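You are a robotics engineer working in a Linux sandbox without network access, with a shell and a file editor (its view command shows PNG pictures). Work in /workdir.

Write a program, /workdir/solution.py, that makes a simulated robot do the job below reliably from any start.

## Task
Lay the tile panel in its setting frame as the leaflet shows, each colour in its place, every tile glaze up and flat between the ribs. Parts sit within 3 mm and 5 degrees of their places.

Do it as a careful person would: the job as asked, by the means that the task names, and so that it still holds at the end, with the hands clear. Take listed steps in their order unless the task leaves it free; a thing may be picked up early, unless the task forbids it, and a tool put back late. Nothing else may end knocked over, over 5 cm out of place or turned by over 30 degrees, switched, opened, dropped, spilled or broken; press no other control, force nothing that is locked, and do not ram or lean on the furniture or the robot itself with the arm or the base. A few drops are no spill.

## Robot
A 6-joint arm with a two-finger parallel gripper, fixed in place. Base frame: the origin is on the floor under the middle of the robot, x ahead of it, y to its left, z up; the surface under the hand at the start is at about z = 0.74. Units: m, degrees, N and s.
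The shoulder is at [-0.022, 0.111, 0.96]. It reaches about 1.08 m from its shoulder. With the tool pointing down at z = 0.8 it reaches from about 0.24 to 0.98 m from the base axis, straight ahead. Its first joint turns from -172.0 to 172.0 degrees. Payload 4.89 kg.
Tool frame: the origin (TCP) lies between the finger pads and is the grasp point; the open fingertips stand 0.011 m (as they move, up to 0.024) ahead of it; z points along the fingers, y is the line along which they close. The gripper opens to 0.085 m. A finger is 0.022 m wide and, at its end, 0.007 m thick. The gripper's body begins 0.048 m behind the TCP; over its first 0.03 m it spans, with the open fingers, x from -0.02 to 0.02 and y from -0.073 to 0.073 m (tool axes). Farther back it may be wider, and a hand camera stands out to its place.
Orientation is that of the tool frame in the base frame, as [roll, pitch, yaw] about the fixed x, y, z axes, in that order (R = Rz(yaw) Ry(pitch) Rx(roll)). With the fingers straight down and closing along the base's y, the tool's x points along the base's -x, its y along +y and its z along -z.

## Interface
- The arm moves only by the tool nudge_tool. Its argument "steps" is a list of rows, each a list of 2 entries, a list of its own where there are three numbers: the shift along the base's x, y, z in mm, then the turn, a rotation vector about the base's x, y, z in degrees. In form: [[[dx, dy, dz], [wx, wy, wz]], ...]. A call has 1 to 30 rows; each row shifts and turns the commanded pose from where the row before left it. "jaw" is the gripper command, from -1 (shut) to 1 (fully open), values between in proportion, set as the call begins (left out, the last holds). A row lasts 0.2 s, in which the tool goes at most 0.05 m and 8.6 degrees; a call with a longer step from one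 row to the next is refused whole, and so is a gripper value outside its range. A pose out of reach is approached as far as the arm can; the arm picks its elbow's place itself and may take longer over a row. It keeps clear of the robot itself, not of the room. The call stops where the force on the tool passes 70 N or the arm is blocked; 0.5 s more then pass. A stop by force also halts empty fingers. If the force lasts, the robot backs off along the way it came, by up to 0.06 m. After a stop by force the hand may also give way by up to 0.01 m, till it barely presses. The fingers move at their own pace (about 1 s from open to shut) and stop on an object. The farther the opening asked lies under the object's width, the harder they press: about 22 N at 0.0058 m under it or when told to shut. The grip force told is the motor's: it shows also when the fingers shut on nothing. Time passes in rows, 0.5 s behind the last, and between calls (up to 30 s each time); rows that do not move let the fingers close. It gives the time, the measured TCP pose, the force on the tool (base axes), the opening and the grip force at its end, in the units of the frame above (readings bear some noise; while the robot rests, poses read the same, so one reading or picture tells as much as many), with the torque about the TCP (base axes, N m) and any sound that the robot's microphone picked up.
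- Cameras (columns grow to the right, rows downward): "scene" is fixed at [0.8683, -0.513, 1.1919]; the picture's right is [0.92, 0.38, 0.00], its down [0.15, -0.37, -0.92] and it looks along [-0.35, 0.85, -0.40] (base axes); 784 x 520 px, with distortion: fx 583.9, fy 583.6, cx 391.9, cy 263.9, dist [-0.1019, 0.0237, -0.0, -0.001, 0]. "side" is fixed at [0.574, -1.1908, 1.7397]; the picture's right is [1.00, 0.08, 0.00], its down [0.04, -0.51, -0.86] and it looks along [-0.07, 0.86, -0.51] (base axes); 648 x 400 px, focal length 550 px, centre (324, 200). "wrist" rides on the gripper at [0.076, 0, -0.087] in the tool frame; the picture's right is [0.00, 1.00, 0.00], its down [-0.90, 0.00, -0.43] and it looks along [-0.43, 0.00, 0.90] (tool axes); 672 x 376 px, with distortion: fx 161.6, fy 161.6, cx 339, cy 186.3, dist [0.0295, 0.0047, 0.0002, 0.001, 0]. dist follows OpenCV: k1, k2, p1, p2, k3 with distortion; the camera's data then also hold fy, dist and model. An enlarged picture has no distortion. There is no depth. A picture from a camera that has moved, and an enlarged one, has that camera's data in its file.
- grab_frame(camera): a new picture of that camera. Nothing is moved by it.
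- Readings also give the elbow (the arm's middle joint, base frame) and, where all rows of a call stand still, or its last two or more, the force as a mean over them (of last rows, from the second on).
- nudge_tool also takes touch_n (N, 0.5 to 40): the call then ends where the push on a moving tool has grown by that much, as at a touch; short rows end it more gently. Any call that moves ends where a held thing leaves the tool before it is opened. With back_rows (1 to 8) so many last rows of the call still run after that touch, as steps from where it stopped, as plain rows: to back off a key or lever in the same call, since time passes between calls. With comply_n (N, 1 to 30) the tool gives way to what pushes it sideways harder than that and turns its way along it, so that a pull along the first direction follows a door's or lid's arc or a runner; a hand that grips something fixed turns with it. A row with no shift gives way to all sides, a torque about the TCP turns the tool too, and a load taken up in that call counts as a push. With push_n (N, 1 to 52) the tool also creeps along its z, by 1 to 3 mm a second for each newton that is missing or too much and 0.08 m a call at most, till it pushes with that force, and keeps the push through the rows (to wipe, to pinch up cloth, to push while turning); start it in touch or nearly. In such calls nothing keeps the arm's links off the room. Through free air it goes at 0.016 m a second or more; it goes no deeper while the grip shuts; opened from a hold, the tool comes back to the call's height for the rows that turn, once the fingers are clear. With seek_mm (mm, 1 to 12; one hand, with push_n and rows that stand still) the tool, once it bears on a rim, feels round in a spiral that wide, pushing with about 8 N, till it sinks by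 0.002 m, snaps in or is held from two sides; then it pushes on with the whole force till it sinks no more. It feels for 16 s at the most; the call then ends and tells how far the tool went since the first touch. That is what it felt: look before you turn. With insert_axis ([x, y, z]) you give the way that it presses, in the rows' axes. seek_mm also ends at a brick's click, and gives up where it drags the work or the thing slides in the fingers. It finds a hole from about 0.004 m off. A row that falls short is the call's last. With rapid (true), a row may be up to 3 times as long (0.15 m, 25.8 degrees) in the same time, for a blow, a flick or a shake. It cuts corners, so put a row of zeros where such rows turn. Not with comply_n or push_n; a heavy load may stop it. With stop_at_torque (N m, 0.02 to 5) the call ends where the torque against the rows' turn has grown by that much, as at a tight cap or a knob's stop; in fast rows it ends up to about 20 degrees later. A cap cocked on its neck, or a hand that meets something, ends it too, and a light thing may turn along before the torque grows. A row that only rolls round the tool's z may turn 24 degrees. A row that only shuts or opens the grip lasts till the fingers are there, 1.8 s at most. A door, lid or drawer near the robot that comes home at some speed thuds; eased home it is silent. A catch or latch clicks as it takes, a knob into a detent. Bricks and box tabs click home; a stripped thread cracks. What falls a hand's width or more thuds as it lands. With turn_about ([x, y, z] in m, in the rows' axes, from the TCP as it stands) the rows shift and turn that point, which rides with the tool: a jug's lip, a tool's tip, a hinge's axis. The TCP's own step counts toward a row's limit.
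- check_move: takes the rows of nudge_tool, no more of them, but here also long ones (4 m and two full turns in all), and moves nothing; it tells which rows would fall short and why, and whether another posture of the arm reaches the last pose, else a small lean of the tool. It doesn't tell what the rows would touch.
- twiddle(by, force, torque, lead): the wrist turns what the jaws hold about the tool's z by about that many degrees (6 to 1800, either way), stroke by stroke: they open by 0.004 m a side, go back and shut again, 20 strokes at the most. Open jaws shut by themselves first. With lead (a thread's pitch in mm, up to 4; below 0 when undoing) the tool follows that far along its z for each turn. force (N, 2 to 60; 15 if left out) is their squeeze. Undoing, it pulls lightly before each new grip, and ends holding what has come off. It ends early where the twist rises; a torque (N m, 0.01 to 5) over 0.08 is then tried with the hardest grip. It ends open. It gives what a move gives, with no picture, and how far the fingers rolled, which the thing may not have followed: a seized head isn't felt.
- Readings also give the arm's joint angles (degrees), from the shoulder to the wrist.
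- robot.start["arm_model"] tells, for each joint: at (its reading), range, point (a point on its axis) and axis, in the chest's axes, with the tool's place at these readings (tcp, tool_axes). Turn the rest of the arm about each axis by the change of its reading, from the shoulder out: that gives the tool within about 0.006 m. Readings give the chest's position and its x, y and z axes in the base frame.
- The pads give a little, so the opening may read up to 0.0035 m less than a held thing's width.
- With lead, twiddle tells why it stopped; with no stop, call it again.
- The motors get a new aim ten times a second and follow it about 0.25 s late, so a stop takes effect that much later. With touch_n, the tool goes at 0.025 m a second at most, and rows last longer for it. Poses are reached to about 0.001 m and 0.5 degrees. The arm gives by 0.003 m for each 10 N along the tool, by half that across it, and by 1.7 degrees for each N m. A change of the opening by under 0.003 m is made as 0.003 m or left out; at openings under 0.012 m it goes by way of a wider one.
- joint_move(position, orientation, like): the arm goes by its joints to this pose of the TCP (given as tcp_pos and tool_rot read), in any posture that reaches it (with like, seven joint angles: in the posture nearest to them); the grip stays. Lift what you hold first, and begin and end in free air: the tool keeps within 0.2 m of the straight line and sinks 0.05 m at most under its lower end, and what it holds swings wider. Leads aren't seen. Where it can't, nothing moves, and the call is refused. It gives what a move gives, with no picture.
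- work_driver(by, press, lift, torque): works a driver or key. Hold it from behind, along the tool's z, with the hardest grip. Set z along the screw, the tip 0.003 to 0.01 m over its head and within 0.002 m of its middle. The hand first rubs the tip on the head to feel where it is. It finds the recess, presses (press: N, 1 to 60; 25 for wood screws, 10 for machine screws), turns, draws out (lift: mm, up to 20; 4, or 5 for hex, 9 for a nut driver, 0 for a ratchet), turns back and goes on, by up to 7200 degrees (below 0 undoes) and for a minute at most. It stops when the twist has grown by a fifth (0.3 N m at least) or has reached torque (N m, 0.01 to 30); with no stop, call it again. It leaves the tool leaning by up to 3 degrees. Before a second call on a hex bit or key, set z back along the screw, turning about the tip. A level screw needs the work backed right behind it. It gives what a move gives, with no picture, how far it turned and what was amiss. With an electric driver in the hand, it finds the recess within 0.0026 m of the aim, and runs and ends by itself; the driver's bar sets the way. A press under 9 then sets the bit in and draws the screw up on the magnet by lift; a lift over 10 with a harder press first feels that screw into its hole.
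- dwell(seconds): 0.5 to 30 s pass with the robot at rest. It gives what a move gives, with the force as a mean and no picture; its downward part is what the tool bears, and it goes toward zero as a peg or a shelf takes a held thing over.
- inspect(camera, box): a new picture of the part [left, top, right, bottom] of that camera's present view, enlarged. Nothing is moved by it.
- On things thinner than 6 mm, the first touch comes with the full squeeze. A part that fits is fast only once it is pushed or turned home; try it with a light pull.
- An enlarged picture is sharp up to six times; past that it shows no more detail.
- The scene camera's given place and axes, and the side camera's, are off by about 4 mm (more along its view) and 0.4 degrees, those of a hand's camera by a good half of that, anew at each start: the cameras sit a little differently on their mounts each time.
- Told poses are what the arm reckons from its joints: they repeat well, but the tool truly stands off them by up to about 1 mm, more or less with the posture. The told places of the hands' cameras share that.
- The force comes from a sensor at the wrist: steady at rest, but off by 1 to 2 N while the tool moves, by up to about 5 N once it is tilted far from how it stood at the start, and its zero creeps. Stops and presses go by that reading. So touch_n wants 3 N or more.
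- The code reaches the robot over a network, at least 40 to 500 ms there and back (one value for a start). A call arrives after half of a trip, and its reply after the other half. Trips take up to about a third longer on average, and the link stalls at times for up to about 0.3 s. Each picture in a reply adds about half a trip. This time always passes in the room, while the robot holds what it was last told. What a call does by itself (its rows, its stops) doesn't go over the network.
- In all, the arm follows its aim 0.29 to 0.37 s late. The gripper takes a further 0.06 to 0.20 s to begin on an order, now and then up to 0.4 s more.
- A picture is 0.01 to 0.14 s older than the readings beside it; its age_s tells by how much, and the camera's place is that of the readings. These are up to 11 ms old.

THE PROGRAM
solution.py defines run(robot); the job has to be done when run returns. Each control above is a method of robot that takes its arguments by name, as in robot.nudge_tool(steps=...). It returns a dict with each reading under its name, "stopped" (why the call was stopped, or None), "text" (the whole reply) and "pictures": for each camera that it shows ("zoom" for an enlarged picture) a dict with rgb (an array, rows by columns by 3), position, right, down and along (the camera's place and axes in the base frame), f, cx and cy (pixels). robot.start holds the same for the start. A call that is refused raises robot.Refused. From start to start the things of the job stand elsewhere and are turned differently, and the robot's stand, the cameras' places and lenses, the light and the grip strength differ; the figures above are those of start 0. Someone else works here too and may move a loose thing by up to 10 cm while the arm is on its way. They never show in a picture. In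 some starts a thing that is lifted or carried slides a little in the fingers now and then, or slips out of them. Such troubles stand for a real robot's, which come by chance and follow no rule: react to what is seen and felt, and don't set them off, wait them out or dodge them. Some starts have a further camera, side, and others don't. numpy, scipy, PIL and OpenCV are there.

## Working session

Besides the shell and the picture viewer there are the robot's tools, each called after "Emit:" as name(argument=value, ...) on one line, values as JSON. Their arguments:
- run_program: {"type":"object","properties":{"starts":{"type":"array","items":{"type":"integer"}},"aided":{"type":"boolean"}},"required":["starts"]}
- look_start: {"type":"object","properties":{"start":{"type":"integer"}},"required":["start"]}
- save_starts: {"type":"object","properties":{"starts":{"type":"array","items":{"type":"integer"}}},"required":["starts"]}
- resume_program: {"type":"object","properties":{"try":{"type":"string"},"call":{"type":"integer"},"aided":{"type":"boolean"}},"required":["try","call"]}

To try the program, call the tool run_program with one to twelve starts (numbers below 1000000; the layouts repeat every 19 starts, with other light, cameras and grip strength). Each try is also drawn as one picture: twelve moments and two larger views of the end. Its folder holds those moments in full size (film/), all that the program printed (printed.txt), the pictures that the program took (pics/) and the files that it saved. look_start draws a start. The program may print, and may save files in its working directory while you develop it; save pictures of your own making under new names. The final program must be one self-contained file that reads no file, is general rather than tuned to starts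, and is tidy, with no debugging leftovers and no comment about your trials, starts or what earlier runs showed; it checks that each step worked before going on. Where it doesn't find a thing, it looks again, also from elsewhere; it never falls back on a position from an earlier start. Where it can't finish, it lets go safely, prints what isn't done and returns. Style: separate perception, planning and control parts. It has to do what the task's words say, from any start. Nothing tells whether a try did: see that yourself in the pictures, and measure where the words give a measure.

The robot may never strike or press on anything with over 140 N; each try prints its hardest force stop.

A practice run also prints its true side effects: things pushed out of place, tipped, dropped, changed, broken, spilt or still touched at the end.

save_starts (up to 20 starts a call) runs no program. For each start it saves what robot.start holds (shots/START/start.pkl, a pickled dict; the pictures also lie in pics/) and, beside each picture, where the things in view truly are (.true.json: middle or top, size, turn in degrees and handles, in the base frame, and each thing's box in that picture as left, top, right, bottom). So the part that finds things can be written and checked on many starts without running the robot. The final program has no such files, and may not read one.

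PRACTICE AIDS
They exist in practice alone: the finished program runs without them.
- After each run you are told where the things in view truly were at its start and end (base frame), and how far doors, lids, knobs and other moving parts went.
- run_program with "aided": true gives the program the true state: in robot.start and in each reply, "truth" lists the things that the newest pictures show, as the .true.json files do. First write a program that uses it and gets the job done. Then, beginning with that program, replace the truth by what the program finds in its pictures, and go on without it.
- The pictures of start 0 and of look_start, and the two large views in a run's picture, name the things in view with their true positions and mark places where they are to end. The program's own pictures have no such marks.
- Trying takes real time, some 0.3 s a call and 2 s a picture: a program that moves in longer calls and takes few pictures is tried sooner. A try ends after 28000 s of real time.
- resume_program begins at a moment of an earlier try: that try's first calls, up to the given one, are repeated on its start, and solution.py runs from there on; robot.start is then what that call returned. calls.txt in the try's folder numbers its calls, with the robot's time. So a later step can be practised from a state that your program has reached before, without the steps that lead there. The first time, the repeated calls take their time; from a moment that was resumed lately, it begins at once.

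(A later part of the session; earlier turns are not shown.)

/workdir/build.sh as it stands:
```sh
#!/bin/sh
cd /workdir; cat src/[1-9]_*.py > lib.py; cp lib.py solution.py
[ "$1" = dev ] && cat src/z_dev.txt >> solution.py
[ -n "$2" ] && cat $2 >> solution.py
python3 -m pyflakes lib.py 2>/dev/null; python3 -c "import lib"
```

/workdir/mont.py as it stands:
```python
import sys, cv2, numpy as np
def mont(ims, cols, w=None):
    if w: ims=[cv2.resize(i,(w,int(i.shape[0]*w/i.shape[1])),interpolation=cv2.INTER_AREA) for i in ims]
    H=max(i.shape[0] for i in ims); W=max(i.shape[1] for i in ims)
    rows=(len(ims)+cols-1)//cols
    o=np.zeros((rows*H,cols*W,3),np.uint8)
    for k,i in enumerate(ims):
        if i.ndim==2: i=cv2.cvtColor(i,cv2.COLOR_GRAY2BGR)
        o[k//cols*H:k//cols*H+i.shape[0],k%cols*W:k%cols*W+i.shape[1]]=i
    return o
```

```bash
cd /workdir && cat src/3_planning.py src/4_control.py
```

```text
# ======================================================================================
# Planning
# ======================================================================================

GRIP_DEPTH = 0.0048      # how far the fingertips reach down a tile's sides
CARRY_Z = 0.023          # a carried tile's underside
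TRAVEL_Z = 0.045         # empty fingertips
RELEASE = 0.003          # how far each finger draws back to let go
MAX_HEADING = 135.0
LEANS = (0.0, 10.0, 20.0, 28.0, 35.0, 41.0, 46.0)
LOW_THINGS_Z = 0.03
LANE_Y = -0.03           # on this line the hand can turn freely in front of the leaflet
UPRIGHT = spin("z", -90) @ spin("x", 180)


@dataclass(frozen=True, eq=False)
class Stance:
    """A tool pose, told by how it differs from the upright hand.

    At heading 0 the camera is on the FRONT side. A lean brings that side down, a roll one finger."""
    p: np.ndarray
    heading: float = 0.0
    roll: float = 0.0
    lean: float = 0.0

    @staticmethod
    def of(pose):
        return Stance(pose.p, *Rotation.from_matrix(pose.R @ UPRIGHT.T).as_euler("ZYX", degrees=True))

    @property
    def angles(self):
        return np.array([self.heading, self.roll, self.lean])

    @property
    def pose(self):
        return Pose(self.p, spin("z", self.heading) @ spin("y", self.roll) @ spin("x", self.lean) @ UPRIGHT)

    def moved(self, shift):
        return replace(self, p=self.p + shift)

    def toward(self, other, share):
        angles = self.angles + share * (other.angles - self.angles)
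        return Stance(self.p + share * (other.p - self.p), *angles)

    def lowest(self, points):
        """The height of the lowest of these points, given in tool coordinates."""
        return self.pose.apply(points)[:, 2].min()

    def lifting(self, points, z):
        """This stance at the height that puts the lowest of the points at z."""
        return self.moved((z - self.lowest(points)) * UP)


class Reach:
    """Tells whether the arm can take a tool pose in its present posture (base coordinates)."""

    MIN_BEND, JOINT_MARGIN = 12.0, 8.0

    def __init__(self, start):
        model = start["arm_model"]
        chest = Pose(np.array(start["chest position"]), np.array(start["chest axes"]).T)
        joints = [i for i, axis in enumerate(model["axis"]) if np.any(axis)]
        foot, shoulder, elbow, wrist, _, flange = chest.apply(np.array(model["point"])[joints])
        axes = np.array(model["axis"])[joints] @ chest.R.T
        hinge, tcp = axes[1], chest.apply(model["tcp"])
        centre = flange + axes[5] * ((wrist - flange) @ axes[5])
        upper, fore = (np.linalg.norm(np.cross(b - a, hinge))
                       for a, b in ((shoulder, elbow), (elbow, wrist)))
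        self.shoulder = np.array([foot[0], foot[1], shoulder[2]])
        self.stretch = (upper + fore) * np.cos(np.radians(self.MIN_BEND / 2))
        self.sideways = (centre - foot) @ hinge
        self.wrist_link = np.linalg.norm(np.cross(centre - wrist, hinge))
        self.hand_length = np.linalg.norm(tcp - centre)
        self.roll_limit = model["range"][joints[5]][1] - self.JOINT_MARGIN

    def allows(self, pose):
        pointing = pose.R[:, 2]
        centre = pose.p - self.hand_length * pointing - self.shoulder
        radius = np.linalg.norm(centre[:2])
        if radius < self.sideways + 0.15:
            return False
        bearing = np.arctan2(centre[1], centre[0]) - np.arcsin(self.sideways / radius)
        hinge = np.array([-np.sin(bearing), np.cos(bearing), 0.0])
        inward = np.cross(hinge, pointing)
        if np.linalg.norm(inward) < 0.5:
            return False
        inward = unit(inward)
        wrist = centre - self.sideways * hinge + self.wrist_link * inward
        roll = np.degrees(np.arctan2(-inward @ pose.R[:, 1], inward @ pose.R[:, 0]))
        return np.linalg.norm(wrist) < self.stretch and abs(roll) < self.roll_limit


@dataclass(frozen=True, eq=False)
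class Grasp:
    stance: Stance
    width: float
    cost: float
    direct: bool    # the tile can go straight into the frame as it is held
    opening: float = MAX_OPENING

    @property
    def above(self):
        """The stance from which the open hand goes straight down."""
        rise = TRAVEL_Z - self.stance.lowest(tip_points(self.opening))
        return self.stance.moved(max(rise, 0.03) * UP)


def shortfall(clearance, wanted):
    return max(0.0, wanted - clearance) / wanted


class Planner:
    """Chooses grasps, resting places and routes that keep the hand clear of things."""

    def __init__(self, reach, panel, bench):
        self.reach, self.panel, self.bench = reach, panel, bench

    def reachable(self, stance):
        return abs(stance.heading) <= MAX_HEADING and self.reach.allows(self.panel @ stance.pose)

    def workable(self, stance):
        return self.reachable(stance) and self.reachable(stance.moved(0.04 * UP))

    def tall_clearance(self, points):
        return self.bench.lookup(self.bench.tall, points).min()

    def low_clearance(self, points, tiles):
        """The least distance to the frame with its brackets, to tiles and to other low things."""
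        points = points[points[:, 2] < points[:, 2].min() + LOW_THINGS_Z + 0.01]
        z, corner = points[:, 2], np.abs(points[:, :2]) - FRAME_HALF - BRACKET_THICK + BRACKET_ARM / 2
        frame = np.minimum(box_gap(points[:, :2], FRAME_HALF), box_gap(corner, BRACKET_ARM / 2))
        gaps = [np.maximum(frame, z - RIB_Z),
                np.maximum(self.bench.lookup(self.bench.low, points), z - LOW_THINGS_Z)]
        return np.min(gaps + [tile.clearance(points) for tile in tiles])

    def pinches(self, tile):
        """Every way to pinch the tile that is in reach, with what it costs apart from clearances."""
        for quarter, lean in itertools.product(range(4), LEANS if tile.on_bench else LEANS[:1]):
            length, width = 2 * tile.half[:2][::-1 if quarter % 2 else 1]
            direct = lean == 0 and width == TILE_WIDTH
            depths = (GRIP_DEPTH, 0.0036) if direct or not tile.on_bench else (TILE_THICK - 0.0025,)
            hand = Stance(np.zeros(3), 90.0 + 90 * quarter, lean=lean)
            forward = spin("z", hand.heading) @ [0.0, 1.0, 0.0]
            pad = hand.pose.apply(finger_points(width, 1) * [1, 0, 1])
            slides = np.linspace(0.01 - length / 2, length / 2 - 0.01, 9)
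            for depth, slide in itertools.product(depths, slides):
                touching = pad[pad[:, 2] < pad[:, 2].min() + depth - 0.001].mean(axis=0)
                spot = slide * forward - touching
                spot[2] = tile.half[2] - depth - pad[:, 2].min()
                stance = Stance.of(tile.pose @ hand.moved(spot).pose)
                cost = ((0 if direct else 3 + lean / 20) + 2 * (depth < GRIP_DEPTH)
                        + (slide / 0.018) ** 2 + abs(stance.heading) / 300)
                if self.workable(stance):
                    yield Grasp(stance, width, cost, direct)

    def best_grasp(self, tile, others):
        """The cheapest grasp with room for the hand, or None."""
        near = [other for other in others
                if other is not tile and np.linalg.norm(other.pose.p - tile.pose.p) < 0.2]
        best = None
        for grasp in sorted(self.pinches(tile), key=lambda one: one.cost):
            if best and grasp.cost >= best.cost:
                break
            for margin in (0.005, 0.0035, 0.0022):
                opening = min(grasp.width + 2 * margin, MAX_OPENING)
                points = grasp.stance.pose.apply(hand_points(opening))
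                low, tall = self.low_clearance(points, near), self.tall_clearance(points)
                cost = (grasp.cost + 3 * shortfall(low, 0.003) + 4 * shortfall(tall, 0.012)
                        + 2 * shortfall((opening - grasp.width) / 2, 0.005))
                if (low > 0.0005 and tall > -0.004 and points[:, 2].min() > 0.001
                        and (best is None or cost < best.cost)):
                    best = replace(grasp, opening=opening, cost=cost)
        return best

    def viewpoint(self, target, heading):
        """An upright stance in reach from which the camera sees target between the open fingers."""
        for back in np.arange(0.0, 0.25, 0.02):
            z = TRAVEL_Z + fingertip(TILE_WIDTH) + 0.8 * back
            stance = Stance(np.array([target[0], target[1], z]), heading)
            stance = stance.moved(back * stance.pose.R[:, 0])
            clear = self.tall_clearance(stance.pose.apply(hand_points(MAX_OPENING))) > 0.003
            if clear and self.reachable(stance):
                return stance
        return None

    def overlook(self, x, y, z):
        """A stance from which the fingers hide little of the bench, as near to x, y as is in reach."""
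        stance = Stance(np.array([x, y, z]), lean=15.0)
        home = unit((self.panel.local(self.reach.shoulder) - stance.p) * [1, 1, 0])
        drawn = (stance.moved(back * home) for back in np.arange(0, 0.5, 0.02))
        return next((one for one in drawn if self.reachable(one)), stance)

    def resting_stance(self, now, held, opening, tiles):
        """Where to set the held tile down so that an upright hand can take it again, or None."""
        level = Stance.of(Pose.flat(0, 0, TILE_THICK / 2) @ held.pose.inverse())
        spots = itertools.product(np.arange(-0.42, 0.421, 0.015), np.arange(-0.09, 0.121, 0.015))
        options = [(np.linalg.norm(spot - now.p[:2]) + 0.5 * abs(spot[1] - LANE_Y) + abs(turn) / 900, spot, turn)
                   for spot in spots for turn in (0.0, 45.0, -45.0) if not on_frame(spot, 0.03)]
        for wanted in (0.016, 0.008, 0.003):
            for _, spot, heading in sorted(options):
                tile = replace(held, pose=Pose.flat(*spot, TILE_THICK / 2, heading - level.heading))
                stance = Stance.of(tile.pose @ held.pose.inverse())
                body = tile.top_points(count=7) * [1, 1, 0]
                points = stance.pose.apply(hand_points(opening))
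                if (self.bench.lookup(self.bench.inside, body).min() > wanted / 2
                        and self.workable(stance) and self.low_clearance(body, tiles) > wanted
                        and self.low_clearance(points, tiles) > 0.002
                        and self.tall_clearance(points) > 0.01):
                    again = self.best_grasp(tile, tiles)
                    if again and again.direct:
                        return stance
        return None

    def laying_stance(self, now, held, place, laid):
        """The stance that puts the held tile exactly in its place, turned the handiest way."""
        def cost(stance):
            tall = self.tall_clearance(stance.pose.apply(hand_points(TILE_WIDTH)))
            return (10 * (not self.workable(stance)) + 2 * (abs(stance.heading) > 100)
                    + 0.5 * (release_rise(stance, laid) > 0) + 0.6 * shortfall(tall, 0.01)
                    + abs(stance.heading - now.heading) / 250 + abs(stance.heading) / 300)

        return min((Stance.of(place.pose @ Pose.flat(0, 0, 0, turn) @ held.pose.inverse())
                    for turn in np.arange(0, 360, place.symmetry)), key=cost)

    def route(self, start, goal, opening):
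        """Waypoints to goal: straight if that is clear, else by way of the lane."""
        points = hand_points(opening)

        def clearance(stance):
            return self.tall_clearance(stance.pose.apply(points))

        def to_lane(stance):
            return stance.moved([0.0, min(0.0, LANE_Y - stance.p[1]), 0.0])

        def worst(path):
            stances = [a.toward(b, share) for a, b in zip([start] + path, path)
                       for share in np.linspace(0, 1, 16)]
            return min(map(clearance, stances)) - (not all(map(self.reachable, stances[1:])))

        paths = [[goal], [to_lane(start), goal], [to_lane(goal), goal],
                 [to_lane(start), to_lane(goal), goal]]
        enough = min(0.015, clearance(start), clearance(goal)) - 0.002
        scores = [min(worst(path), enough) for path in paths]
        return paths[int(np.argmax(scores))]


def release_rise(stance, laid):
    """How far over the laying stance the fingers must let go, to stay off the tiles beside it."""
    tips = stance.pose.apply(np.vstack([tip_points(TILE_WIDTH), tip_points(TILE_WIDTH + 2 * RELEASE)]))
    over = [tips[tile.gap(tips) < 0.002, 2] for tile in laid]
    return max(0.0, LAID_Z + 0.0013 - np.concatenate(over + [[np.inf]]).min())


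# ======================================================================================
# Control
# ======================================================================================

class Trouble(Exception):
    """A step went wrong in a way that the job cannot get round."""


class Arm:
    """Moves the tool through stances, and takes pictures, in the coordinates of self.work."""

    MAX_ROWS, MAX_TURN, TOUCH = 30, 8.0, 4.0

    def __init__(self, robot):
        self.robot = robot
        self.work = self.mount = Pose.flat(0, 0, 0)
        self._read(robot.start)
        self.aim = self.tool
        self.lens_in_tool = self.tool.inverse() @ told_camera(robot.start["pictures"]["wrist"])

    def _read(self, reply):
        rotation = Rotation.from_euler("xyz", reply["tool_rot"], degrees=True)
        self.tool = Pose(np.array(reply["tcp_pos"], float), rotation.as_matrix())
        self.opening, self.squeeze = reply["grip_width"], reply["finger_force"]
        self.stopped = reply["stopped"]

    @property
    def pose(self):
        return self.work.inverse() @ self.tool

    @property
    def stance(self):
        return Stance.of(self.pose)

    @property
    def tips_z(self):
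        return self.pose.p[2] - fingertip(self.opening)

    def holds(self, width):
        return abs(self.opening - width) < 0.0035 and self.squeeze > 5

    def _send(self, poses, opening, options):
        """One row for each pose (base coordinates). Returns False if the motion was stopped."""
        if opening is not None:
            options = dict(options, jaw=float(np.clip(2 * opening / MAX_OPENING - 1, -1, 1)))
        for first in range(0, len(poses), self.MAX_ROWS):
            rows = []
            for pose in poses[first:first + self.MAX_ROWS]:
                turn = Rotation.from_matrix(pose.R @ self.aim.R.T).as_rotvec(degrees=True)
                rows.append([(1000 * (pose.p - self.aim.p)).tolist(), turn.tolist()])
                self.aim = pose
            self._read(self.robot.nudge_tool(steps=rows, **options))
            # The arm's own aim creeps against ours, so ours follows the readings a little.
            miss = self.tool.p - self.aim.p
            if self.stopped or np.linalg.norm(miss) > 0.006:
                self.aim = self.tool
                return False
            twist = Rotation.from_matrix(self.tool.R @ self.aim.R.T).as_rotvec()
            self.aim = Pose(self.aim.p + 0.3 * miss, Rotation.from_rotvec(0.3 * twist).as_matrix() @ self.aim.R)
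        return True

    def move(self, path, stride=0.04, opening=None, wait=0, settle=0, **options):
        """Goes through the stances, at most stride a row, with still rows before and after."""
        poses, start = [self.aim] * wait, Stance.of(self.work.inverse() @ self.aim)
        for goal in path:
            turn = np.abs(goal.angles - start.angles).sum()
            rows = int(max(np.linalg.norm(goal.p - start.p) / stride, turn / self.MAX_TURN)) + 1
            poses += [self.work @ start.toward(goal, (k + 1) / rows).pose for k in range(rows)]
            start = goal
        return self._send(poses + poses[-1:] * settle, opening, options)

    def feel(self, goal, stride=0.004, **options):
        """Goes gently toward goal. Returns True if it touched something on the way."""
        return not self.move([goal], stride, touch_n=self.TOUCH, **options)

    def set_opening(self, opening):
        self._send([self.aim] * 5, opening, {})

    def land(self, goal, tolerance=0.00045):
        """The joints stick on small errors, so hops off and back until the tool rests on goal."""
        for _ in range(8):
            miss = self.stance.p - goal.p
            off = max(np.linalg.norm(miss[:2]), abs(miss[2]),
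                      0.04 * np.radians(abs(self.stance.heading - goal.heading)))
            if off < tolerance:
                break
            hop = replace(goal.moved([0.0015, 0.001, 0.0025]), heading=goal.heading + 0.7)
            if not self.move([hop, hop, goal], settle=1):
                break
            tolerance += 0.00004
        return off

    def picture(self, points, camera="wrist"):
        """An enlarged picture that holds the given points."""
        lens = self.robot.start["pictures"][camera]
        pose = self.tool @ self.lens_in_tool if camera == "wrist" else told_camera(lens)
        rays = pose.local(self.work.apply(points))
        pixels = lens["f"] * rays[:, :2] / np.maximum(rays[:, 2:], 0.02) + (lens["cx"], lens["cy"])
        size = np.array(lens["rgb"].shape[1::-1])
        low = np.clip(pixels.min(axis=0) - 6, 0, size - 40)
        high = np.clip(pixels.max(axis=0) + 6, low + 40, size)
        box = [int(value) for value in (*low, *high)]
        return self.robot.inspect(camera=camera, box=box)["pictures"]["zoom"]

    def view(self, points, blank=(finger_points, linkage_points)):
        """A view of the given points through the hand's camera, with these parts of it blanked out."""
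        picture = self.picture(points)
        # The camera's told place has an offset of its own, so it is reckoned from the TCP instead.
        axes = told_camera(picture).R
        camera = Pose(self.tool.p - axes @ self.lens_in_tool.inverse().p, axes)
        view = View(picture, self.work.inverse() @ camera @ self.mount)
        for part, side in itertools.product(blank, (-1, 1)):
            view.hide(self.pose.apply(part(self.opening, side)))
        return view
```

```bash
cd /workdir && cat src/5_main.py; cat src/z_dev.txt devtail.py
```

```text
# ======================================================================================
# The job
# ======================================================================================

PROBE_OPENING = 0.018    # the fingers' opening when they feel for a surface
FLAT_WITHIN = 0.0013     # a tile that rides on a rib stands at least 2 mm proud
MAX_RISE = 0.0095        # the farthest that a tile may be let fall into its place
FRAME_CORNERS = np.array([(x, y, 0.0) for x in (-1, 1) for y in (-1, 1)]) * [*FRAME_HALF + 0.03, 0]


def square(middle, half, z=0.0):
    return np.array([(middle[0] + x * half, middle[1] + y * half, z) for x in (-1, 1) for y in (-1, 1)])


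class Job:
    def __init__(self, robot):
        self.arm = Arm(robot)
        self.reach = Reach(robot.start)
        self.bench = BenchMap()
        self.planner = self.palette = None
        self.loose, self.laid = [], []
        self.held = None    # in tool coordinates

    @property
    def tiles(self):
        return self.loose + self.laid

    # ---- getting about -------------------------------------------------------------------

    def go(self, *path, **options):
        if not self.arm.move(list(path), **options):
            raise Trouble(f"the arm could not go its way ({self.arm.stopped or 'out of reach'})")

    def travel(self, goal, opening=None):
        """Takes the empty hand up clear of the tiles and over to goal."""
        start = self.arm.stance
        tips = tip_points(self.arm.opening)
        if start.lowest(tips) < TRAVEL_Z - 0.005:
            start = start.lifting(tips, TRAVEL_Z)
            self.go(start)
        widest = max(self.arm.opening, opening or 0.0)
        self.go(*self.planner.route(start, goal, widest), opening=opening, settle=2)

    # ---- getting to know the bench -------------------------------------------------------

    def spot_frame(self):
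        """The frame's rough pose in base coordinates, from whichever camera shows it."""
        arm = self.arm
        middle = arm.tool.p * [1, 1, 0] + BENCH_HEIGHTS.mean() * UP
        for camera in ("scene", "side"):
            if camera not in arm.robot.start["pictures"]:
                continue
            picture = arm.picture(square(middle, 0.9, middle[2]), camera)
            for guess in frame_guesses(View(picture, told_camera(picture)), middle, 1.8, BENCH_HEIGHTS, 3):
                picture = arm.picture(guess.apply(FRAME_CORNERS * 1.1), camera)
                frame = locate_frame(View(picture, told_camera(picture)), guess.p, 0.7, BENCH_HEIGHTS)
                if frame:
                    return frame
        for turn in (0, 45, -90, -45):
            self.go(replace(arm.stance, heading=arm.stance.heading + turn), settle=1)
            frame = locate_frame(arm.view(square(middle, 0.45, middle[2])), middle, 1.2, BENCH_HEIGHTS)
            if frame:
                return frame
        raise Trouble("the setting frame was not found")

    def measure_frame(self):
        """Looks at the empty frame from several sides and feels its floor, to fix the coordinates."""
        arm = self.arm
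        arm.work = self.spot_frame()
        for y, z in ((-0.02, 0.19), (-0.06, 0.25), (0.0, 0.15)):
            self.go(Stance(np.array([0.0, y, z])), opening=PROBE_OPENING, settle=2)
            frame = locate_frame(arm.view(FRAME_CORNERS * 1.2), np.zeros(3), 0.6, (-0.015, 0.0, 0.015))
            if frame:
                break
        else:
            raise Trouble("the setting frame was not seen from above")
        arm.work = arm.work @ frame
        views = [arm.view(FRAME_CORNERS)]
        for x, heading in ((-0.10, 0), (-0.10, -90), (0.12, -90), (0.10, 0), (0.10, 90), (-0.12, 90)):
            stance = Stance(np.array([x, 0.0 if heading else 0.02, 0.08]), heading)
            self.go(stance, settle=2)
            views.append(arm.view(square(stance.pose.apply([0.03, 0.0, 0.0]), 0.075)))
        across = [place for place in PLACES if place.pose.yaw < 45]
        cell = min(across, key=lambda place: np.linalg.norm(place.pose.p))
        above = Stance(cell.pose.p).lifting(tip_points(PROBE_OPENING), 0.03)
        self.go(above)
        if not arm.feel(above.moved(-0.04 * UP), 0.002):
            raise Trouble("the floor of the frame was not felt")
        touched = np.array([*arm.pose.p[:2], arm.tips_z])
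        self.go(above.moved(0.03 * UP))
        frame, arm.mount, error = calibrate(views, touched)
        if error > 0.0006:
            raise Trouble("the frame's ribs are not those of the leaflet")
        arm.work = arm.work @ frame
        self.palette = Palette(views[0])
        self.planner = Planner(self.reach, arm.work, self.bench)
        self.bench.add(views[0], self.palette, [])

    # ---- keeping track of the tiles ------------------------------------------------------

    def missing(self):
        """A tile that the design needs and that is neither laid nor known to lie about, or None."""
        known = [tile.kind for tile in self.tiles]
        needed = [place.kind for place in PLACES]
        return next((place for place in PLACES if known.count(place.kind) < needed.count(place.kind)), None)

    def note(self, view, middle, span):
        """Brings the list of loose tiles up to date with what a view shows. Returns those seen."""
        found = find_loose_tiles(view, self.palette, middle, span)
        before = self.loose
        self.loose = merge_tiles([tile for tile in before if not self.palette.is_gone(view, tile)], found)
        self.bench.add(view, self.palette, found)
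        return [tile for tile in self.loose if tile not in before]

    def scan(self, x, y=0.015):
        """Looks over the bench around x, y."""
        self.travel(self.planner.overlook(x, y, 0.2), PROBE_OPENING)
        middle = np.array([x, y + 0.05, 0.0])
        self.note(self.arm.view(square(middle, 0.2)), middle, 0.44)

    def search(self, spot):
        """Looks closely around spot, from three sides, for a tile that may not lie flat."""
        views = []
        for dx, dy in ((0.0, 0.0), (-0.07, -0.06), (0.07, -0.06)):
            x, y = np.clip(spot[0], -0.38, 0.38), np.clip(spot[1] + 0.04, -0.05, 0.075)
            self.travel(self.planner.overlook(x + dx, y + dy, 0.14), MAX_OPENING)
            views.append(self.arm.view(square(spot, 0.11)))
            self.note(views[-1], spot, 0.3)
            if not self.missing():
                return
        stray = find_stray(views, self.palette, self.missing(), spot, 0.28, self.tiles)
        if stray is None:
            return
        fits = [place for place in PLACES if place not in self.laid and place.kind == stray.kind
                and stray.apart(place) < 0.008]
        if not (fits and self.settle(fits[0])):
            self.loose.append(stray)

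    def account(self, spot=None):
        """Looks, first near spot and then everywhere, until it is known where each tile is."""
        looks = [partial(self.search, spot)] if spot is not None else []
        looks += [partial(self.scan, x, y) for y in (0.015, -0.05) for x in (0.26, 0.38, -0.26, -0.38)]
        looks += [partial(self.search, np.array([x, y, 0.0]))
                  for y in (0.0, 0.1, -0.08) for x in (-0.12, 0.0, 0.12, 0.25, 0.38, -0.25, -0.38)]
        for look in looks:
            if self.missing():
                look()
        if self.missing():
            raise Trouble(f"a {self.missing().kind} tile cannot be found")

    # ---- handling tiles ------------------------------------------------------------------

    def look_again(self, tile, grasp):
        """Goes over a tile and returns it as it lies now, or None if it is no longer seen there."""
        upright = grasp.stance.lean < 5
        stance = grasp.above if upright else self.planner.viewpoint(tile.pose.p, grasp.stance.heading)
        if stance is None or not tile.on_bench:
            return tile
        self.travel(stance, max(grasp.opening, 0.07))
        seen = self.note(self.arm.view(square(tile.pose.p, 0.075)), tile.pose.p, 0.22)
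        return next((new for new in seen if new.kind == tile.kind and new.overlaps(tile)), None)

    def pinch(self, tile, grasp):
        """Takes hold of a tile. Returns whether the hand has it."""
        arm = self.arm
        self.travel(grasp.above, grasp.opening)
        if not arm.feel(grasp.stance):
            arm.land(grasp.stance, 0.0007)
            arm.set_opening(grasp.width - 0.008)
            if arm.holds(grasp.width):
                pose = arm.pose.inverse() @ tile.pose
                self.held = replace(tile, pose=Pose(pose.p * [1, 0, 1], pose.R))
                return True
            arm.set_opening(grasp.opening)
        self.go(grasp.above)
        return False

    def take(self, tile, grasp):
        """Checks that a tile is still there and takes it. Returns the grasp used, or None."""
        seen = self.look_again(tile, grasp)
        if seen is None:
            self.loose = [other for other in self.loose if other is not tile]
            return None
        grasp = self.planner.best_grasp(seen, self.tiles)
        if grasp is None:
            return None
        self.loose.remove(seen)
        return grasp if self.pinch(seen, grasp) else None

    def still_held(self):
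        if self.held and not self.arm.holds(2 * np.abs(self.held.pose.R[1]) @ self.held.half):
            self.held = None
        return self.held is not None

    def measure_held(self):
        """Looks at the tile in the hand. Returns whether it is still there."""
        if self.still_held():
            arm = self.arm
            view = arm.view(arm.pose.apply(self.held.top_points(-0.014, 2)), blank=())
            self.held = find_in_hand(view, arm.pose, self.held) or self.held
        return self.still_held()

    def carry(self, goal):
        """Brings the held tile over goal, low so that a slip does no harm. Returns whether it came along."""
        arm = self.arm
        start, goal = (stance.lifting(self.held.corners, CARRY_Z) for stance in (arm.stance, goal))
        if start.p[2] > arm.stance.p[2] + 0.003:
            arm.move([start], 0.012)
        if self.still_held():
            arm.move(self.planner.route(start, goal, arm.opening), 0.03, settle=1)
        return self.measure_held()

    def let_go(self):
        arm = self.arm
        arm.set_opening(min(arm.opening + 2 * RELEASE, MAX_OPENING))
        self.held = None
        self.go(arm.stance.moved(0.012 * UP), stride=0.006)

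    def set_aside(self):
        """Sets the held tile down on the bench where it can be taken squarely."""
        arm = self.arm
        goal = self.planner.resting_stance(arm.stance, self.held, arm.opening + 2 * RELEASE, self.tiles)
        if goal is None:
            raise Trouble("there is no room on the bench to change grip")
        if not self.carry(goal):
            return
        arm.feel(goal.lifting(self.held.corners, -0.005), 0.003)
        if self.still_held():
            pose = arm.pose @ self.held.pose
            self.loose.append(replace(self.held, pose=Pose.flat(*pose.p[:2], TILE_THICK / 2, pose.yaw)))
            self.let_go()

    def let_in(self, place):
        """Lines the held tile up just over the ribs of its place and lets it in, unless it is hindered."""
        arm = self.arm
        if not self.carry(self.planner.laying_stance(arm.stance, self.held, place, self.laid)):
            return
        goal = self.planner.laying_stance(arm.stance, self.held, place, self.laid)
        rise = release_rise(goal, self.laid)
        if rise > MAX_RISE:
            return
        ready = goal.moved(max(rise, RIB_Z + 0.0013 - FLOOR_Z) * UP)
        arm.move([goal.lifting(self.held.corners, CARRY_Z)])
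        if arm.feel(ready):
            if arm.pose.p[2] > ready.p[2] + 0.0012 or not self.still_held():
                return
            ready = ready.moved(0.0012 * UP)
        arm.land(ready)
        if rise == 0:
            arm.feel(goal.moved(0.0015 * UP), 0.0015)
        self.let_go()

    def press(self, place):
        """Presses lightly on a place. Returns how far over a laid tile's face the fingers stopped."""
        arm = self.arm
        heading = arm.stance.heading if abs(arm.stance.heading) < 100 else 0.0
        above = Stance(place.pose.p, heading).lifting(tip_points(PROBE_OPENING), LAID_Z + 0.015)
        if np.linalg.norm(arm.pose.p - above.p) > 0.03:
            self.travel(above.moved(0.012 * UP), PROBE_OPENING)
        self.go(above, opening=PROBE_OPENING, settle=2)
        arm.feel(above.moved(-0.019 * UP), 0.002)
        height = arm.tips_z - LAID_Z
        self.go(above)
        return height

    def tamp(self, place):
        """Sweeps the fingertips toward a place from each side, to push in a tile that rides on a rib."""
        arm = self.arm
        for heading, side in itertools.product((0.0, np.copysign(90, arm.stance.heading)), (-1, 1)):
            outward = spin("z", heading) @ [0.0, side, 0.0]
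            crosswise = np.abs(outward @ place.pose.R)
            opening = max(PROBE_OPENING, 2 * crosswise[1::-1] @ place.half[:2] - 0.03)
            tips = tip_points(opening)
            end = Stance(place.pose.p, heading, lean=15.0 * (outward[1] > 0.5)).lifting(tips, LAID_Z + 0.0015)
            front = end.pose.apply(tips)
            front = ((front[front[:, 2] < LAID_Z + 0.004] - place.pose.p) @ outward).min()
            end = end.moved((crosswise @ place.half - front) * outward)
            start = end.moved(0.014 * outward)
            self.go(arm.stance.lifting(tips, 0.035), start.lifting(tips, 0.035), opening=opening, settle=1)
            if not arm.feel(start):
                arm.feel(end, 0.002)
        self.go(arm.stance.lifting(tips, 0.035))

    def settle(self, place):
        """Feels whether a tile lies flat in a place, tamping it in if need be, and counts it as laid."""
        height = self.press(place)
        for _ in range(2):
            if height > FLAT_WITHIN:
                self.tamp(place)
                height = self.press(place)
        if abs(height) <= FLAT_WITHIN:
            self.laid.append(place)
        return place in self.laid

    # ---- the leaflet's steps -------------------------------------------------------------

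    def choose(self, places):
        """The next place to fill, the tile for it and its grasp.

        A tile that lies askew goes first. If none can be taken, one that hems them in is named,
        with no place."""
        def easiest(tiles, spot):
            options = [(tile, self.planner.best_grasp(tile, self.tiles)) for tile in tiles]
            return min(((tile, grasp) for tile, grasp in options if grasp), default=None,
                       key=lambda item: item[1].cost + np.linalg.norm(item[0].pose.p - spot))

        strays = [tile for tile in self.loose if not tile.on_bench]
        for stray in strays:
            choice = easiest([stray], stray.pose.p)
            if choice is None:
                raise Trouble(f"a {stray.kind} tile lies where it cannot be taken")
            return (next((place for place in places if place.kind == stray.kind), None), *choice)
        for place in places:
            choice = easiest([tile for tile in self.loose if tile.kind == place.kind], place.pose.p)
            if choice:
                return (place, *choice)
        for wanted in (tile for tile in self.loose if any(tile.kind == place.kind for place in places)):
            near = [tile for tile in self.loose if wanted.gap(tile.top_points()).min() < 0.014]
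            choice = easiest(near, wanted.pose.p)
            if choice:
                return (None, *choice)
        raise Trouble(f"no {places[0].kind} tile can be taken")

    def lay_one(self, places):
        """One attempt to bring a tile into one of the places. Afterwards every tile is accounted for."""
        place, tile, grasp = self.choose(places)
        grasp = self.take(tile, grasp)
        if grasp is None:
            return self.account(tile.pose.p)
        for _ in range(2):
            if place and grasp.direct and self.still_held():
                self.let_in(place)
        if self.still_held():
            self.set_aside()
        spot = self.arm.pose.p * [1, 1, 0]
        if place and self.missing() and np.linalg.norm(spot - place.pose.p) < 0.03:
            self.settle(place)
        return self.account(spot)

    def lay(self, step):
        for _ in range(3 * len(step) + 10):
            places = [place for place in step if place not in self.laid]
            if not places:
                return
            self.lay_one(places)
        raise Trouble("the tiles would not go in")

    def check_panel(self):
        """Feels each tile once more, and strikes those that do not lie flat off the list."""
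        for place in PLACES:
            self.laid.remove(place)
            self.settle(place)
        self.account()

    def check_colours(self):
        wrong = PLACES
        for x in (0.0, -0.12, 0.12):
            if wrong:
                self.travel(self.planner.overlook(x, 0.0, 0.2))
                seen = wrong_colours(self.arm.view(FRAME_CORNERS), self.palette)
                wrong = [place for place in wrong if place in seen]
        if wrong:
            raise Trouble("the colour looks wrong in the place of a " + ", a ".join(p.kind for p in wrong))

    def work(self):
        self.measure_frame()
        for x in (-0.26, -0.38, 0.26, 0.38):
            self.scan(x)
        self.account()
        for _ in range(3):
            for step in STEPS:
                self.lay(step)
            self.check_panel()
            if len(self.laid) == len(PLACES):
                return self.check_colours()
        raise Trouble("some tiles do not stay flat")

    def withdraw(self):
        """Sets down whatever is held and takes the hand clear."""
        arm = self.arm
        if self.still_held():
            arm.feel(arm.stance.lifting(self.held.corners, -0.005), 0.003)
            self.let_go()
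        if arm.tips_z < 0.15:
            arm.move([arm.stance.moved((0.15 - arm.tips_z) * UP)], settle=1)


def run(robot):
    job = Job(robot)
    for part in (job.work, job.withdraw):
        try:
            part()
        except (Trouble, robot.Refused) as trouble:
            print(f"Not done: {trouble}. {len(PLACES) - len(job.laid)} of {len(PLACES)} tiles are not laid.")


# ---- dev tail ----
import sys; sys.path.insert(0, '/workdir')
import devtail
run = devtail.install(globals())
"""dev only: records replies for offline replay, and logs what the Job's methods do"""
import pickle, time, traceback, numpy as np
def strip(r):
    r=dict(r)
    if r.get('pictures'): r['pictures']={k:{a:b for a,b in v.items() if a!='rgb'} for k,v in r['pictures'].items()}
    return r
class Rec:
    def __init__(s,robot): s.robot=robot; s.start=robot.start; s.Refused=robot.Refused; s.log=[]; s.n=0; s.last=robot.start
    def __getattr__(s,name):
        f=getattr(s.robot,name)
        def g(**k):
            r=f(**k); s.n+=1; s.log.append((name,k,strip(r))); s.last=r if 'clock' in r else s.last; return r
        return g
def install(G):
    Job,Arm,Tile,Stance=G['Job'],G['Arm'],G['Tile'],G['Stance']; run0=G['run']; S={'out':None,'rec':None,'depth':0}
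    def ang(R): return G['Rotation'].from_matrix(R).as_euler('ZYX',degrees=True)
    def fmt(v):
        if isinstance(v,Tile):
            a=ang(v.pose.R); return f"<{v.kind} {v.pose.p[0]*1e3:.1f},{v.pose.p[1]*1e3:.1f},{v.pose.p[2]*1e3:.1f} y{a[0]:.1f}"+(f" p{a[1]:.1f} r{a[2]:.1f}" if v.pose.tilt>.05 else '')+">"
        if isinstance(v,Stance): return f"[{v.p[0]*1e3:.1f},{v.p[1]*1e3:.1f},{v.p[2]*1e3:.1f} h{v.heading:.1f}"+(f" r{v.roll:.1f} l{v.lean:.1f}" if abs(v.roll)+abs(v.lean)>1 else '')+"]"
        if isinstance(v,G['Grasp']): return f"G{fmt(v.stance)} w{v.width*1e3:.0f} o{v.opening*1e3:.0f} c{v.cost:.1f}"
        if isinstance(v,G['Pose']): return f"P({(v.p*1e3).round(1)} {ang(v.R).round(2)})"
        if isinstance(v,(float,np.floating)): return f"{v:.4f}"
        if isinstance(v,(list,tuple)): return '('+' '.join(map(fmt,v))+')' if len(v)<5 else f'({len(v)} items)'
        if isinstance(v,np.ndarray): return str(v.round(3)) if v.size<5 else 'arr'
        if isinstance(v,G['View']): return 'view'
        return str(v)
    G['fmt']=fmt
    def say(t): print(f"{S['rec'].n:4d} "+t,file=S['out'],flush=True)
    G['say']=say
    def wrap(owner,name,args=True,extra=None,pre=False):
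        get=(lambda:owner[name]) if isinstance(owner,dict) else (lambda:getattr(owner,name))
        try: f=get()
        except (KeyError,AttributeError): return
        def g(*a,**k):
            b=a if isinstance(owner,dict) else a[1:]
            if pre: say(f"== {name} {fmt(b)}")
            r=f(*a,**k)
            if not pre: say(f"{name} {fmt(b) if args else ''} -> {fmt(r)} {extra(*a) if extra else ''}")
            return r
        if isinstance(owner,dict): owner[name]=g
        else: setattr(owner,name,g)
    st=lambda j,*a: f"at {fmt(j.arm.stance)} w{j.arm.opening*1e3:.1f} f{j.arm.squeeze:.0f} held {fmt(j.held)}"
    for n in ('search','tamp','check_panel'): wrap(Job,n,pre=True)
    for n in ('spot_frame','press','look_again','coax','find_lost','choose'): wrap(Job,n,args=False)
    wrap(Job,'scan',extra=lambda j,*a:f"{len(j.loose)} loose")
    for n in ('pinch','measure_held','set_aside'): wrap(Job,n,args=False,extra=st)
    wrap(Arm,'land',args=False,extra=lambda a,*b:fmt(a.stance))
    for n in ('calibrate','locate_frame','find_stray'): wrap(G,n,args=False)
    send=Arm._send
    def _send(s,poses,opening,options):
        r=send(s,poses,opening,options)
        if not r and not (options.get('touch_n') and s.opening<.02 and 'force on the tool changed' in str(s.stopped)): say(f"STOP {'touch' if 'force on the tool changed' in str(s.stopped) else str(s.stopped)[:200]} at {fmt(s.stance)} goal {fmt(Stance.of(s.work.inverse()@poses[-1]))} F{S['rec'].last['wrist_force']} w{s.opening*1e3:.1f}")
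        return r
    Arm._send=_send
    init=Job.__init__
    def _init(s,robot): init(s,robot); G['JOB']=s
    Job.__init__=_init
    def run(robot,out='log.txt',dump=True):
        rec=S['rec']=Rec(robot); S['out']=open(out,'w'); t=time.time(); c=time.process_time()
        try: run0(rec)
        except Exception:
            print(traceback.format_exc()[-1500:])
        finally:
            j=G['JOB']; print(f"laid {len(j.laid)} calls {rec.n} clock {rec.last['clock']} real {time.time()-t:.0f} cpu {time.process_time()-c:.0f}")
            if dump: pickle.dump(dict(start=robot.start,log=rec.log,work=(j.arm.work.p,j.arm.work.R),mount=(j.arm.mount.p,j.arm.mount.R)),open('rec.pkl','wb'))
    return run
```

```bash
cd /workdir && cat t7.py rp.py replay.py; ls runs; cat offs.json
```

```text
from rp import *
import devtail
r=Run(10)
for n,p,R,shape,col,hp,hR in pickle.load(open('v/inhand10.pkl','rb')):
    v=r.view(n,False); tool=L.Pose(p,R); h=L.Tile(shape,L.Pose(hp,hR),(col,)); o=f'{n} {col[:5]} {shape[:2]}'
    for dx,dz,pitch in ((0,0,0),(3,0,0),(-4,-2,0),(6,-1,6),(-2,2,-10)):
        g=L.replace(h,pose=L.Pose(hp+np.array([dx,0,dz])/1e3,L.spin('y',pitch)@hR)); f=L.find_in_hand(v,tool,g)
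        if f is None: o+=' | None'; continue
        d=(f.pose.p-hp)*1e3; w=L.Rotation.from_matrix(f.pose.R@hR.T).as_rotvec(degrees=True); o+=f' | {d[0]:+.1f} {d[2]:+.1f} {w[1]:+.1f}'
    print(o)
"""offline access to a recorded run"""
import pickle, glob, cv2, numpy as np, itertools
import lib as L
from mont import mont
np.set_printoptions(precision=3,suppress=True,linewidth=200)
class Run:
    def __init__(s,n,st='*'):
        s.dir=glob.glob(f'/workdir/runs/{int(n):03d}_start{st}')[0]; d=pickle.load(open(s.dir+'/rec.pkl','rb'))
        s.start=d['start']; s.log=d['log']; s.work=L.Pose(*d['work']); s.mount=L.Pose(*d['mount'])
        s.calls=[i+1 for i,(n,k,r) in enumerate(s.log) if n=='inspect']
        files=sorted(glob.glob(s.dir+'/pics/*_zoom.png'),key=lambda f:int(f.split('/')[-1].split('_')[0]))
        s.files=dict(zip(s.calls,files[-len(s.calls):] if len(files)>len(s.calls) else files))
    def pic(s,c):
        p=dict(s.log[c-1][2]['pictures']['zoom']); p['rgb']=cv2.imread(s.files[c])[:,:,::-1].copy(); return p
    def state(s,c):
        while 'tcp_pos' not in s.log[c-1][2]: c-=1
        r=s.log[c-1][2]
        return s.work.inverse()@L.Pose(np.array(r['tcp_pos']),L.Rotation.from_euler('xyz',r['tool_rot'],degrees=True).as_matrix()), r['grip_width']
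    def view(s,c,blank=True):
        p=s.pic(c); t,w=s.state(c); R=L.told_camera(p).R; v=L.View(p,s.work.inverse()@L.Pose((s.work@t).p-R@L.told_camera(s.start['pictures']['wrist']).local(s.start['tcp_pos']),R)@s.mount); v.rgb=p['rgb']
        if blank:
            for part,side in itertools.product((L.finger_points,L.linkage_points),(-1,1)): v.hide(t.apply(part(w,side)))
        return v
    def palette(s): return L.Palette(s.view([c for c in s.calls if s.log[c-1][1]['camera']=='wrist'][1]))
def draw(v,tiles=(),col=(0,0,255),im=None,mask=True):
    if im is None:
        im=v.rgb[:,:,::-1].copy()
        if mask: im[np.isnan(v.tones[...,0])]//=2; im[np.isnan(v.tones[...,0]),0]+=60
    for t in tiles:
        p,_,_,_=L.outline(t,v.pose.p)
        for q in v.project(p): cv2.circle(im,(int(q[0]*8),int(q[1]*8)),8,col,-1,cv2.LINE_AA,3)
        q=v.project(t.pose.p); cv2.putText(im,t.colour[:3]+t.colour[-1:],(int(q[0])-14,int(q[1])),0,.4,col,1)
    return im
class Fake:
    """replays a run for as long as the calls have the same names"""
    class Refused(Exception): pass
    def __init__(s,run): s.r=run; s.start=run.start; s.n=0
    def __getattr__(s,name):
        def g(**k):
            if s.n>=len(s.r.log) or s.r.log[s.n][0]!=name: raise SystemExit(f'diverged at {s.n+1}')
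            s.n+=1; r=dict(s.r.log[s.n-1][2])
            if name=='inspect': r['pictures']={'zoom':s.r.pic(s.n)}
            return r
        return g
"""replay(run, hooks): runs lib against a recording; hooks = {function name: wrapper(f,*a)}"""
from rp import *
def replay(r,hooks,lib=L):
    fake=Fake(r); old={}
    for n,h in hooks.items():
        old[n]=getattr(lib,n); setattr(lib,n,lambda *a,h=h,f=old[n],**k:h(fake.n,f,*a,**k))
    try: lib.run(fake)
    except SystemExit as e: print(e)
    for n,f in old.items(): setattr(lib,n,f)
002_start0
003_start0
004_start0
005_start0
006_start0
007_start0
008_start0
008_start13
008_start5
008_start6
009_start0
010_start0
011_start0
{"0": [0.0, 0.0, 0.0], "1": [0.0, 0.15, 0.0], "2": [0.15, 0.1, 0.0], "3": [0.05, 0.05, 0.0], "4": [0.151, 0.05, 0.0], "5": [0.0, 0.0, 0.0], "6": [0.151, 0.05, 0.0], "7": [0.1, 0.0, 0.0], "8": [0.2, -0.05, 0.0], "9": [0.1, 0.05, 0.0], "10": [0.2, 0.001, 0.0], "11": [0.1, 0.0, 0.0], "12": [0.15, 0.1, 0.0], "13": [0.15, 0.15, 0.0], "14": [0.05, 0.1, 0.0], "15": [0.05, 0.1, 0.0], "16": [-0.0, -0.049, 0.0], "17": [0.151, 0.05, 0.0], "18": [0.05, 0.1, 0.0]}
```

```bash
cd /workdir && ./build.sh dev && tail -3 solution.py && ls runs/010_start0 runs/010_start0/pics | head -30
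```

```text
import sys; sys.path.insert(0, '/workdir')
import devtail
run = devtail.install(globals())
runs/010_start0:
calls.txt
film
film.png
log.txt
pics
printed.txt
rec.pkl
solution.py

runs/010_start0/pics:
000_scene.json
000_scene.png
000_side.json
000_side.png
000_wrist.json
000_wrist.png
001_zoom.json
001_zoom.png
002_zoom.json
002_zoom.png
005_zoom.json
005_zoom.png
006_zoom.json
006_zoom.png
008_zoom.json
008_zoom.png
011_zoom.json
011_zoom.png
013_zoom.json
```

View /workdir/start0/pics/000_scene.png

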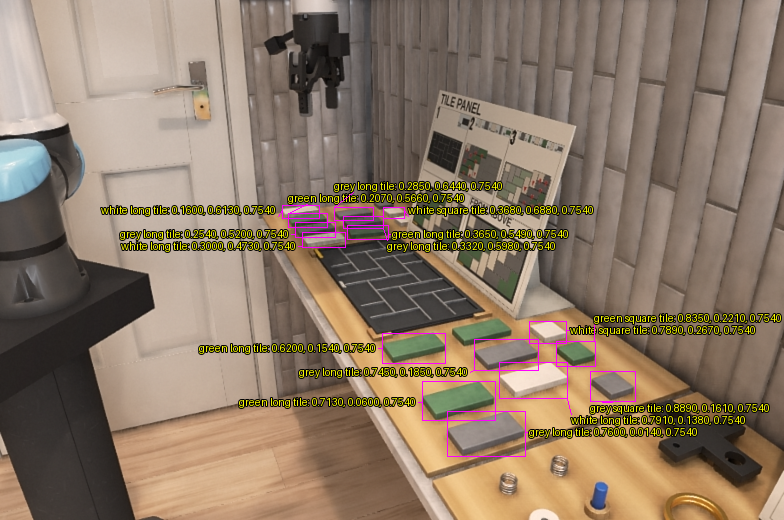

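Emit:
run_program(starts=[0,13])

```text
start 0: the program ran to its end; ended at 748 s after 464 calls; force stops 0; side effects: none; picture: runs/012_start0/film.png
truly, at the start (base frame, m): green long tile middle [0.365, 0.549, 0.754], turned -142.0 degrees; grey long tile middle [0.254, 0.52, 0.754], turned 45.0 degrees; white square tile middle [0.368, 0.688, 0.754], turned 45.0 degrees; green long tile middle [0.713, 0.06, 0.754], turned 45.0 degrees; grey long tile middle [0.76, 0.014, 0.754], turned 45.0 degrees; white square tile middle [0.789, 0.267, 0.754], turned 45.0 degrees; green long tile middle [0.207, 0.566, 0.754], turned 45.0 degrees; grey square tile middle [0.889, 0.161, 0.754], turned 136.0 degrees; white long tile middle [0.16, 0.613, 0.754], turned 45.0 degrees; green long tile middle [0.62, 0.154, 0.754], turned 45.0 degrees; grey long tile middle [0.745, 0.185, 0.754], turned 45.0 degrees; white long tile middle [0.791, 0.138, 0.754], turned 45.0 degrees; grey long tile middle [0.332, 0.598, 0.754], turned 45.0 degrees; white long tile middle [0.3, 0.473, 0.754], turned 45.0 degrees; green square tile middle [0.835, 0.221, 0.754], turned 45.0 degrees; grey long tile middle [0.285, 0.644, 0.754], turned 45.0 degrees
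truly, at the end (base frame, m): green long tile middle [0.366, 0.396, 0.759], turned 136.0 degrees; grey long tile middle [0.455, 0.456, 0.759], turned 45.0 degrees; white square tile middle [0.44, 0.501, 0.759], turned 45.0 degrees; green long tile middle [0.574, 0.219, 0.759], turned 45.0 degrees; grey long tile middle [0.544, 0.278, 0.759], turned 135.0 degrees; white square tile middle [0.618, 0.323, 0.759], turned -45.0 degrees; green long tile middle [0.425, 0.397, 0.759], turned 135.0 degrees; grey square tile middle [0.648, 0.293, 0.759], turned 135.0 degrees; white long tile middle [0.573, 0.337, 0.759], turned 45.0 degrees; green long tile middle [0.544, 0.397, 0.759], turned 135.0 degrees; grey long tile middle [0.485, 0.278, 0.759], turned -44.0 degrees; white long tile middle [0.514, 0.338, 0.759], turned 45.0 degrees; grey long tile middle [0.396, 0.457, 0.759], turned 45.0 degrees; white long tile middle [0.455, 0.338, 0.759], turned 45.0 degrees; green square tile middle [0.529, 0.233, 0.759], turned 45.0 degrees; grey long tile middle [0.604, 0.278, 0.759], turned -45.0 degrees
laid 19 calls 464 clock 747.3 real 601 cpu 22

start 13: the program ran to its end; ended at 689 s after 406 calls; force stops 0; side effects: none; picture: runs/012_start13/film.png
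truly, at the start (base frame, m): green long tile middle [0.601, 0.561, 0.754], turned 48.0 degrees; grey long tile middle [0.466, 0.52, 0.754], turned 45.0 degrees; white square tile middle [0.581, 0.688, 0.754], turned 45.0 degrees; green long tile middle [0.926, 0.06, 0.754], turned 45.0 degrees; grey long tile middle [0.972, 0.013, 0.754], turned 45.0 degrees; white square tile middle [1.001, 0.267, 0.754], turned 45.0 degrees; green long tile middle [0.419, 0.566, 0.754], turned 45.0 degrees; grey square tile middle [1.093, 0.175, 0.754], turned 45.0 degrees; white long tile middle [0.373, 0.613, 0.754], turned 45.0 degrees; green long tile middle [0.832, 0.153, 0.754], turned 45.0 degrees; grey long tile middle [0.957, 0.185, 0.754], turned 45.0 degrees; white long tile middle [1.003, 0.138, 0.754], turned 45.0 degrees; grey long tile middle [0.544, 0.598, 0.754], turned 45.0 degrees; white long tile middle [0.513, 0.473, 0.754], turned 45.0 degrees; green square tile middle [1.046, 0.209, 0.754], turned 31.0 degrees; grey long tile middle [0.497, 0.644, 0.754], turned 45.0 degrees
truly, at the end (base frame, m): green long tile middle [0.578, 0.397, 0.759], turned 136.0 degrees; grey long tile middle [0.608, 0.456, 0.759], turned 45.0 degrees; white square tile middle [0.652, 0.501, 0.759], turned 45.0 degrees; green long tile middle [0.926, 0.06, 0.754], turned 45.0 degrees; grey long tile middle [0.972, 0.013, 0.754], turned 45.0 degrees; white square tile middle [1.001, 0.267, 0.754], turned 45.0 degrees; green long tile middle [0.503, 0.521, 0.754], turned 37.0 degrees; grey square tile middle [1.093, 0.175, 0.754], turned 45.0 degrees; white long tile middle [0.373, 0.613, 0.754], turned 45.0 degrees; green long tile middle [0.448, 0.552, 0.754], turned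 46.0 degrees; grey long tile middle [0.957, 0.185, 0.754], turned 45.0 degrees; white long tile middle [1.003, 0.138, 0.754], turned 45.0 degrees; grey long tile middle [0.667, 0.456, 0.759], turned 45.0 degrees; white long tile middle [0.513, 0.473, 0.754], turned 45.0 degrees; green square tile middle [1.046, 0.209, 0.754], turned 31.0 degrees; grey long tile middle [0.497, 0.644, 0.754], turned 45.0 degrees
Not done: the arm could not go its way (stopped in row 1: the held thing left the tool; the commanded pose is now the measured one). 15 of 19 tiles are not laid.
laid 4 calls 406 clock 688.4 real 603 cpu 30
```

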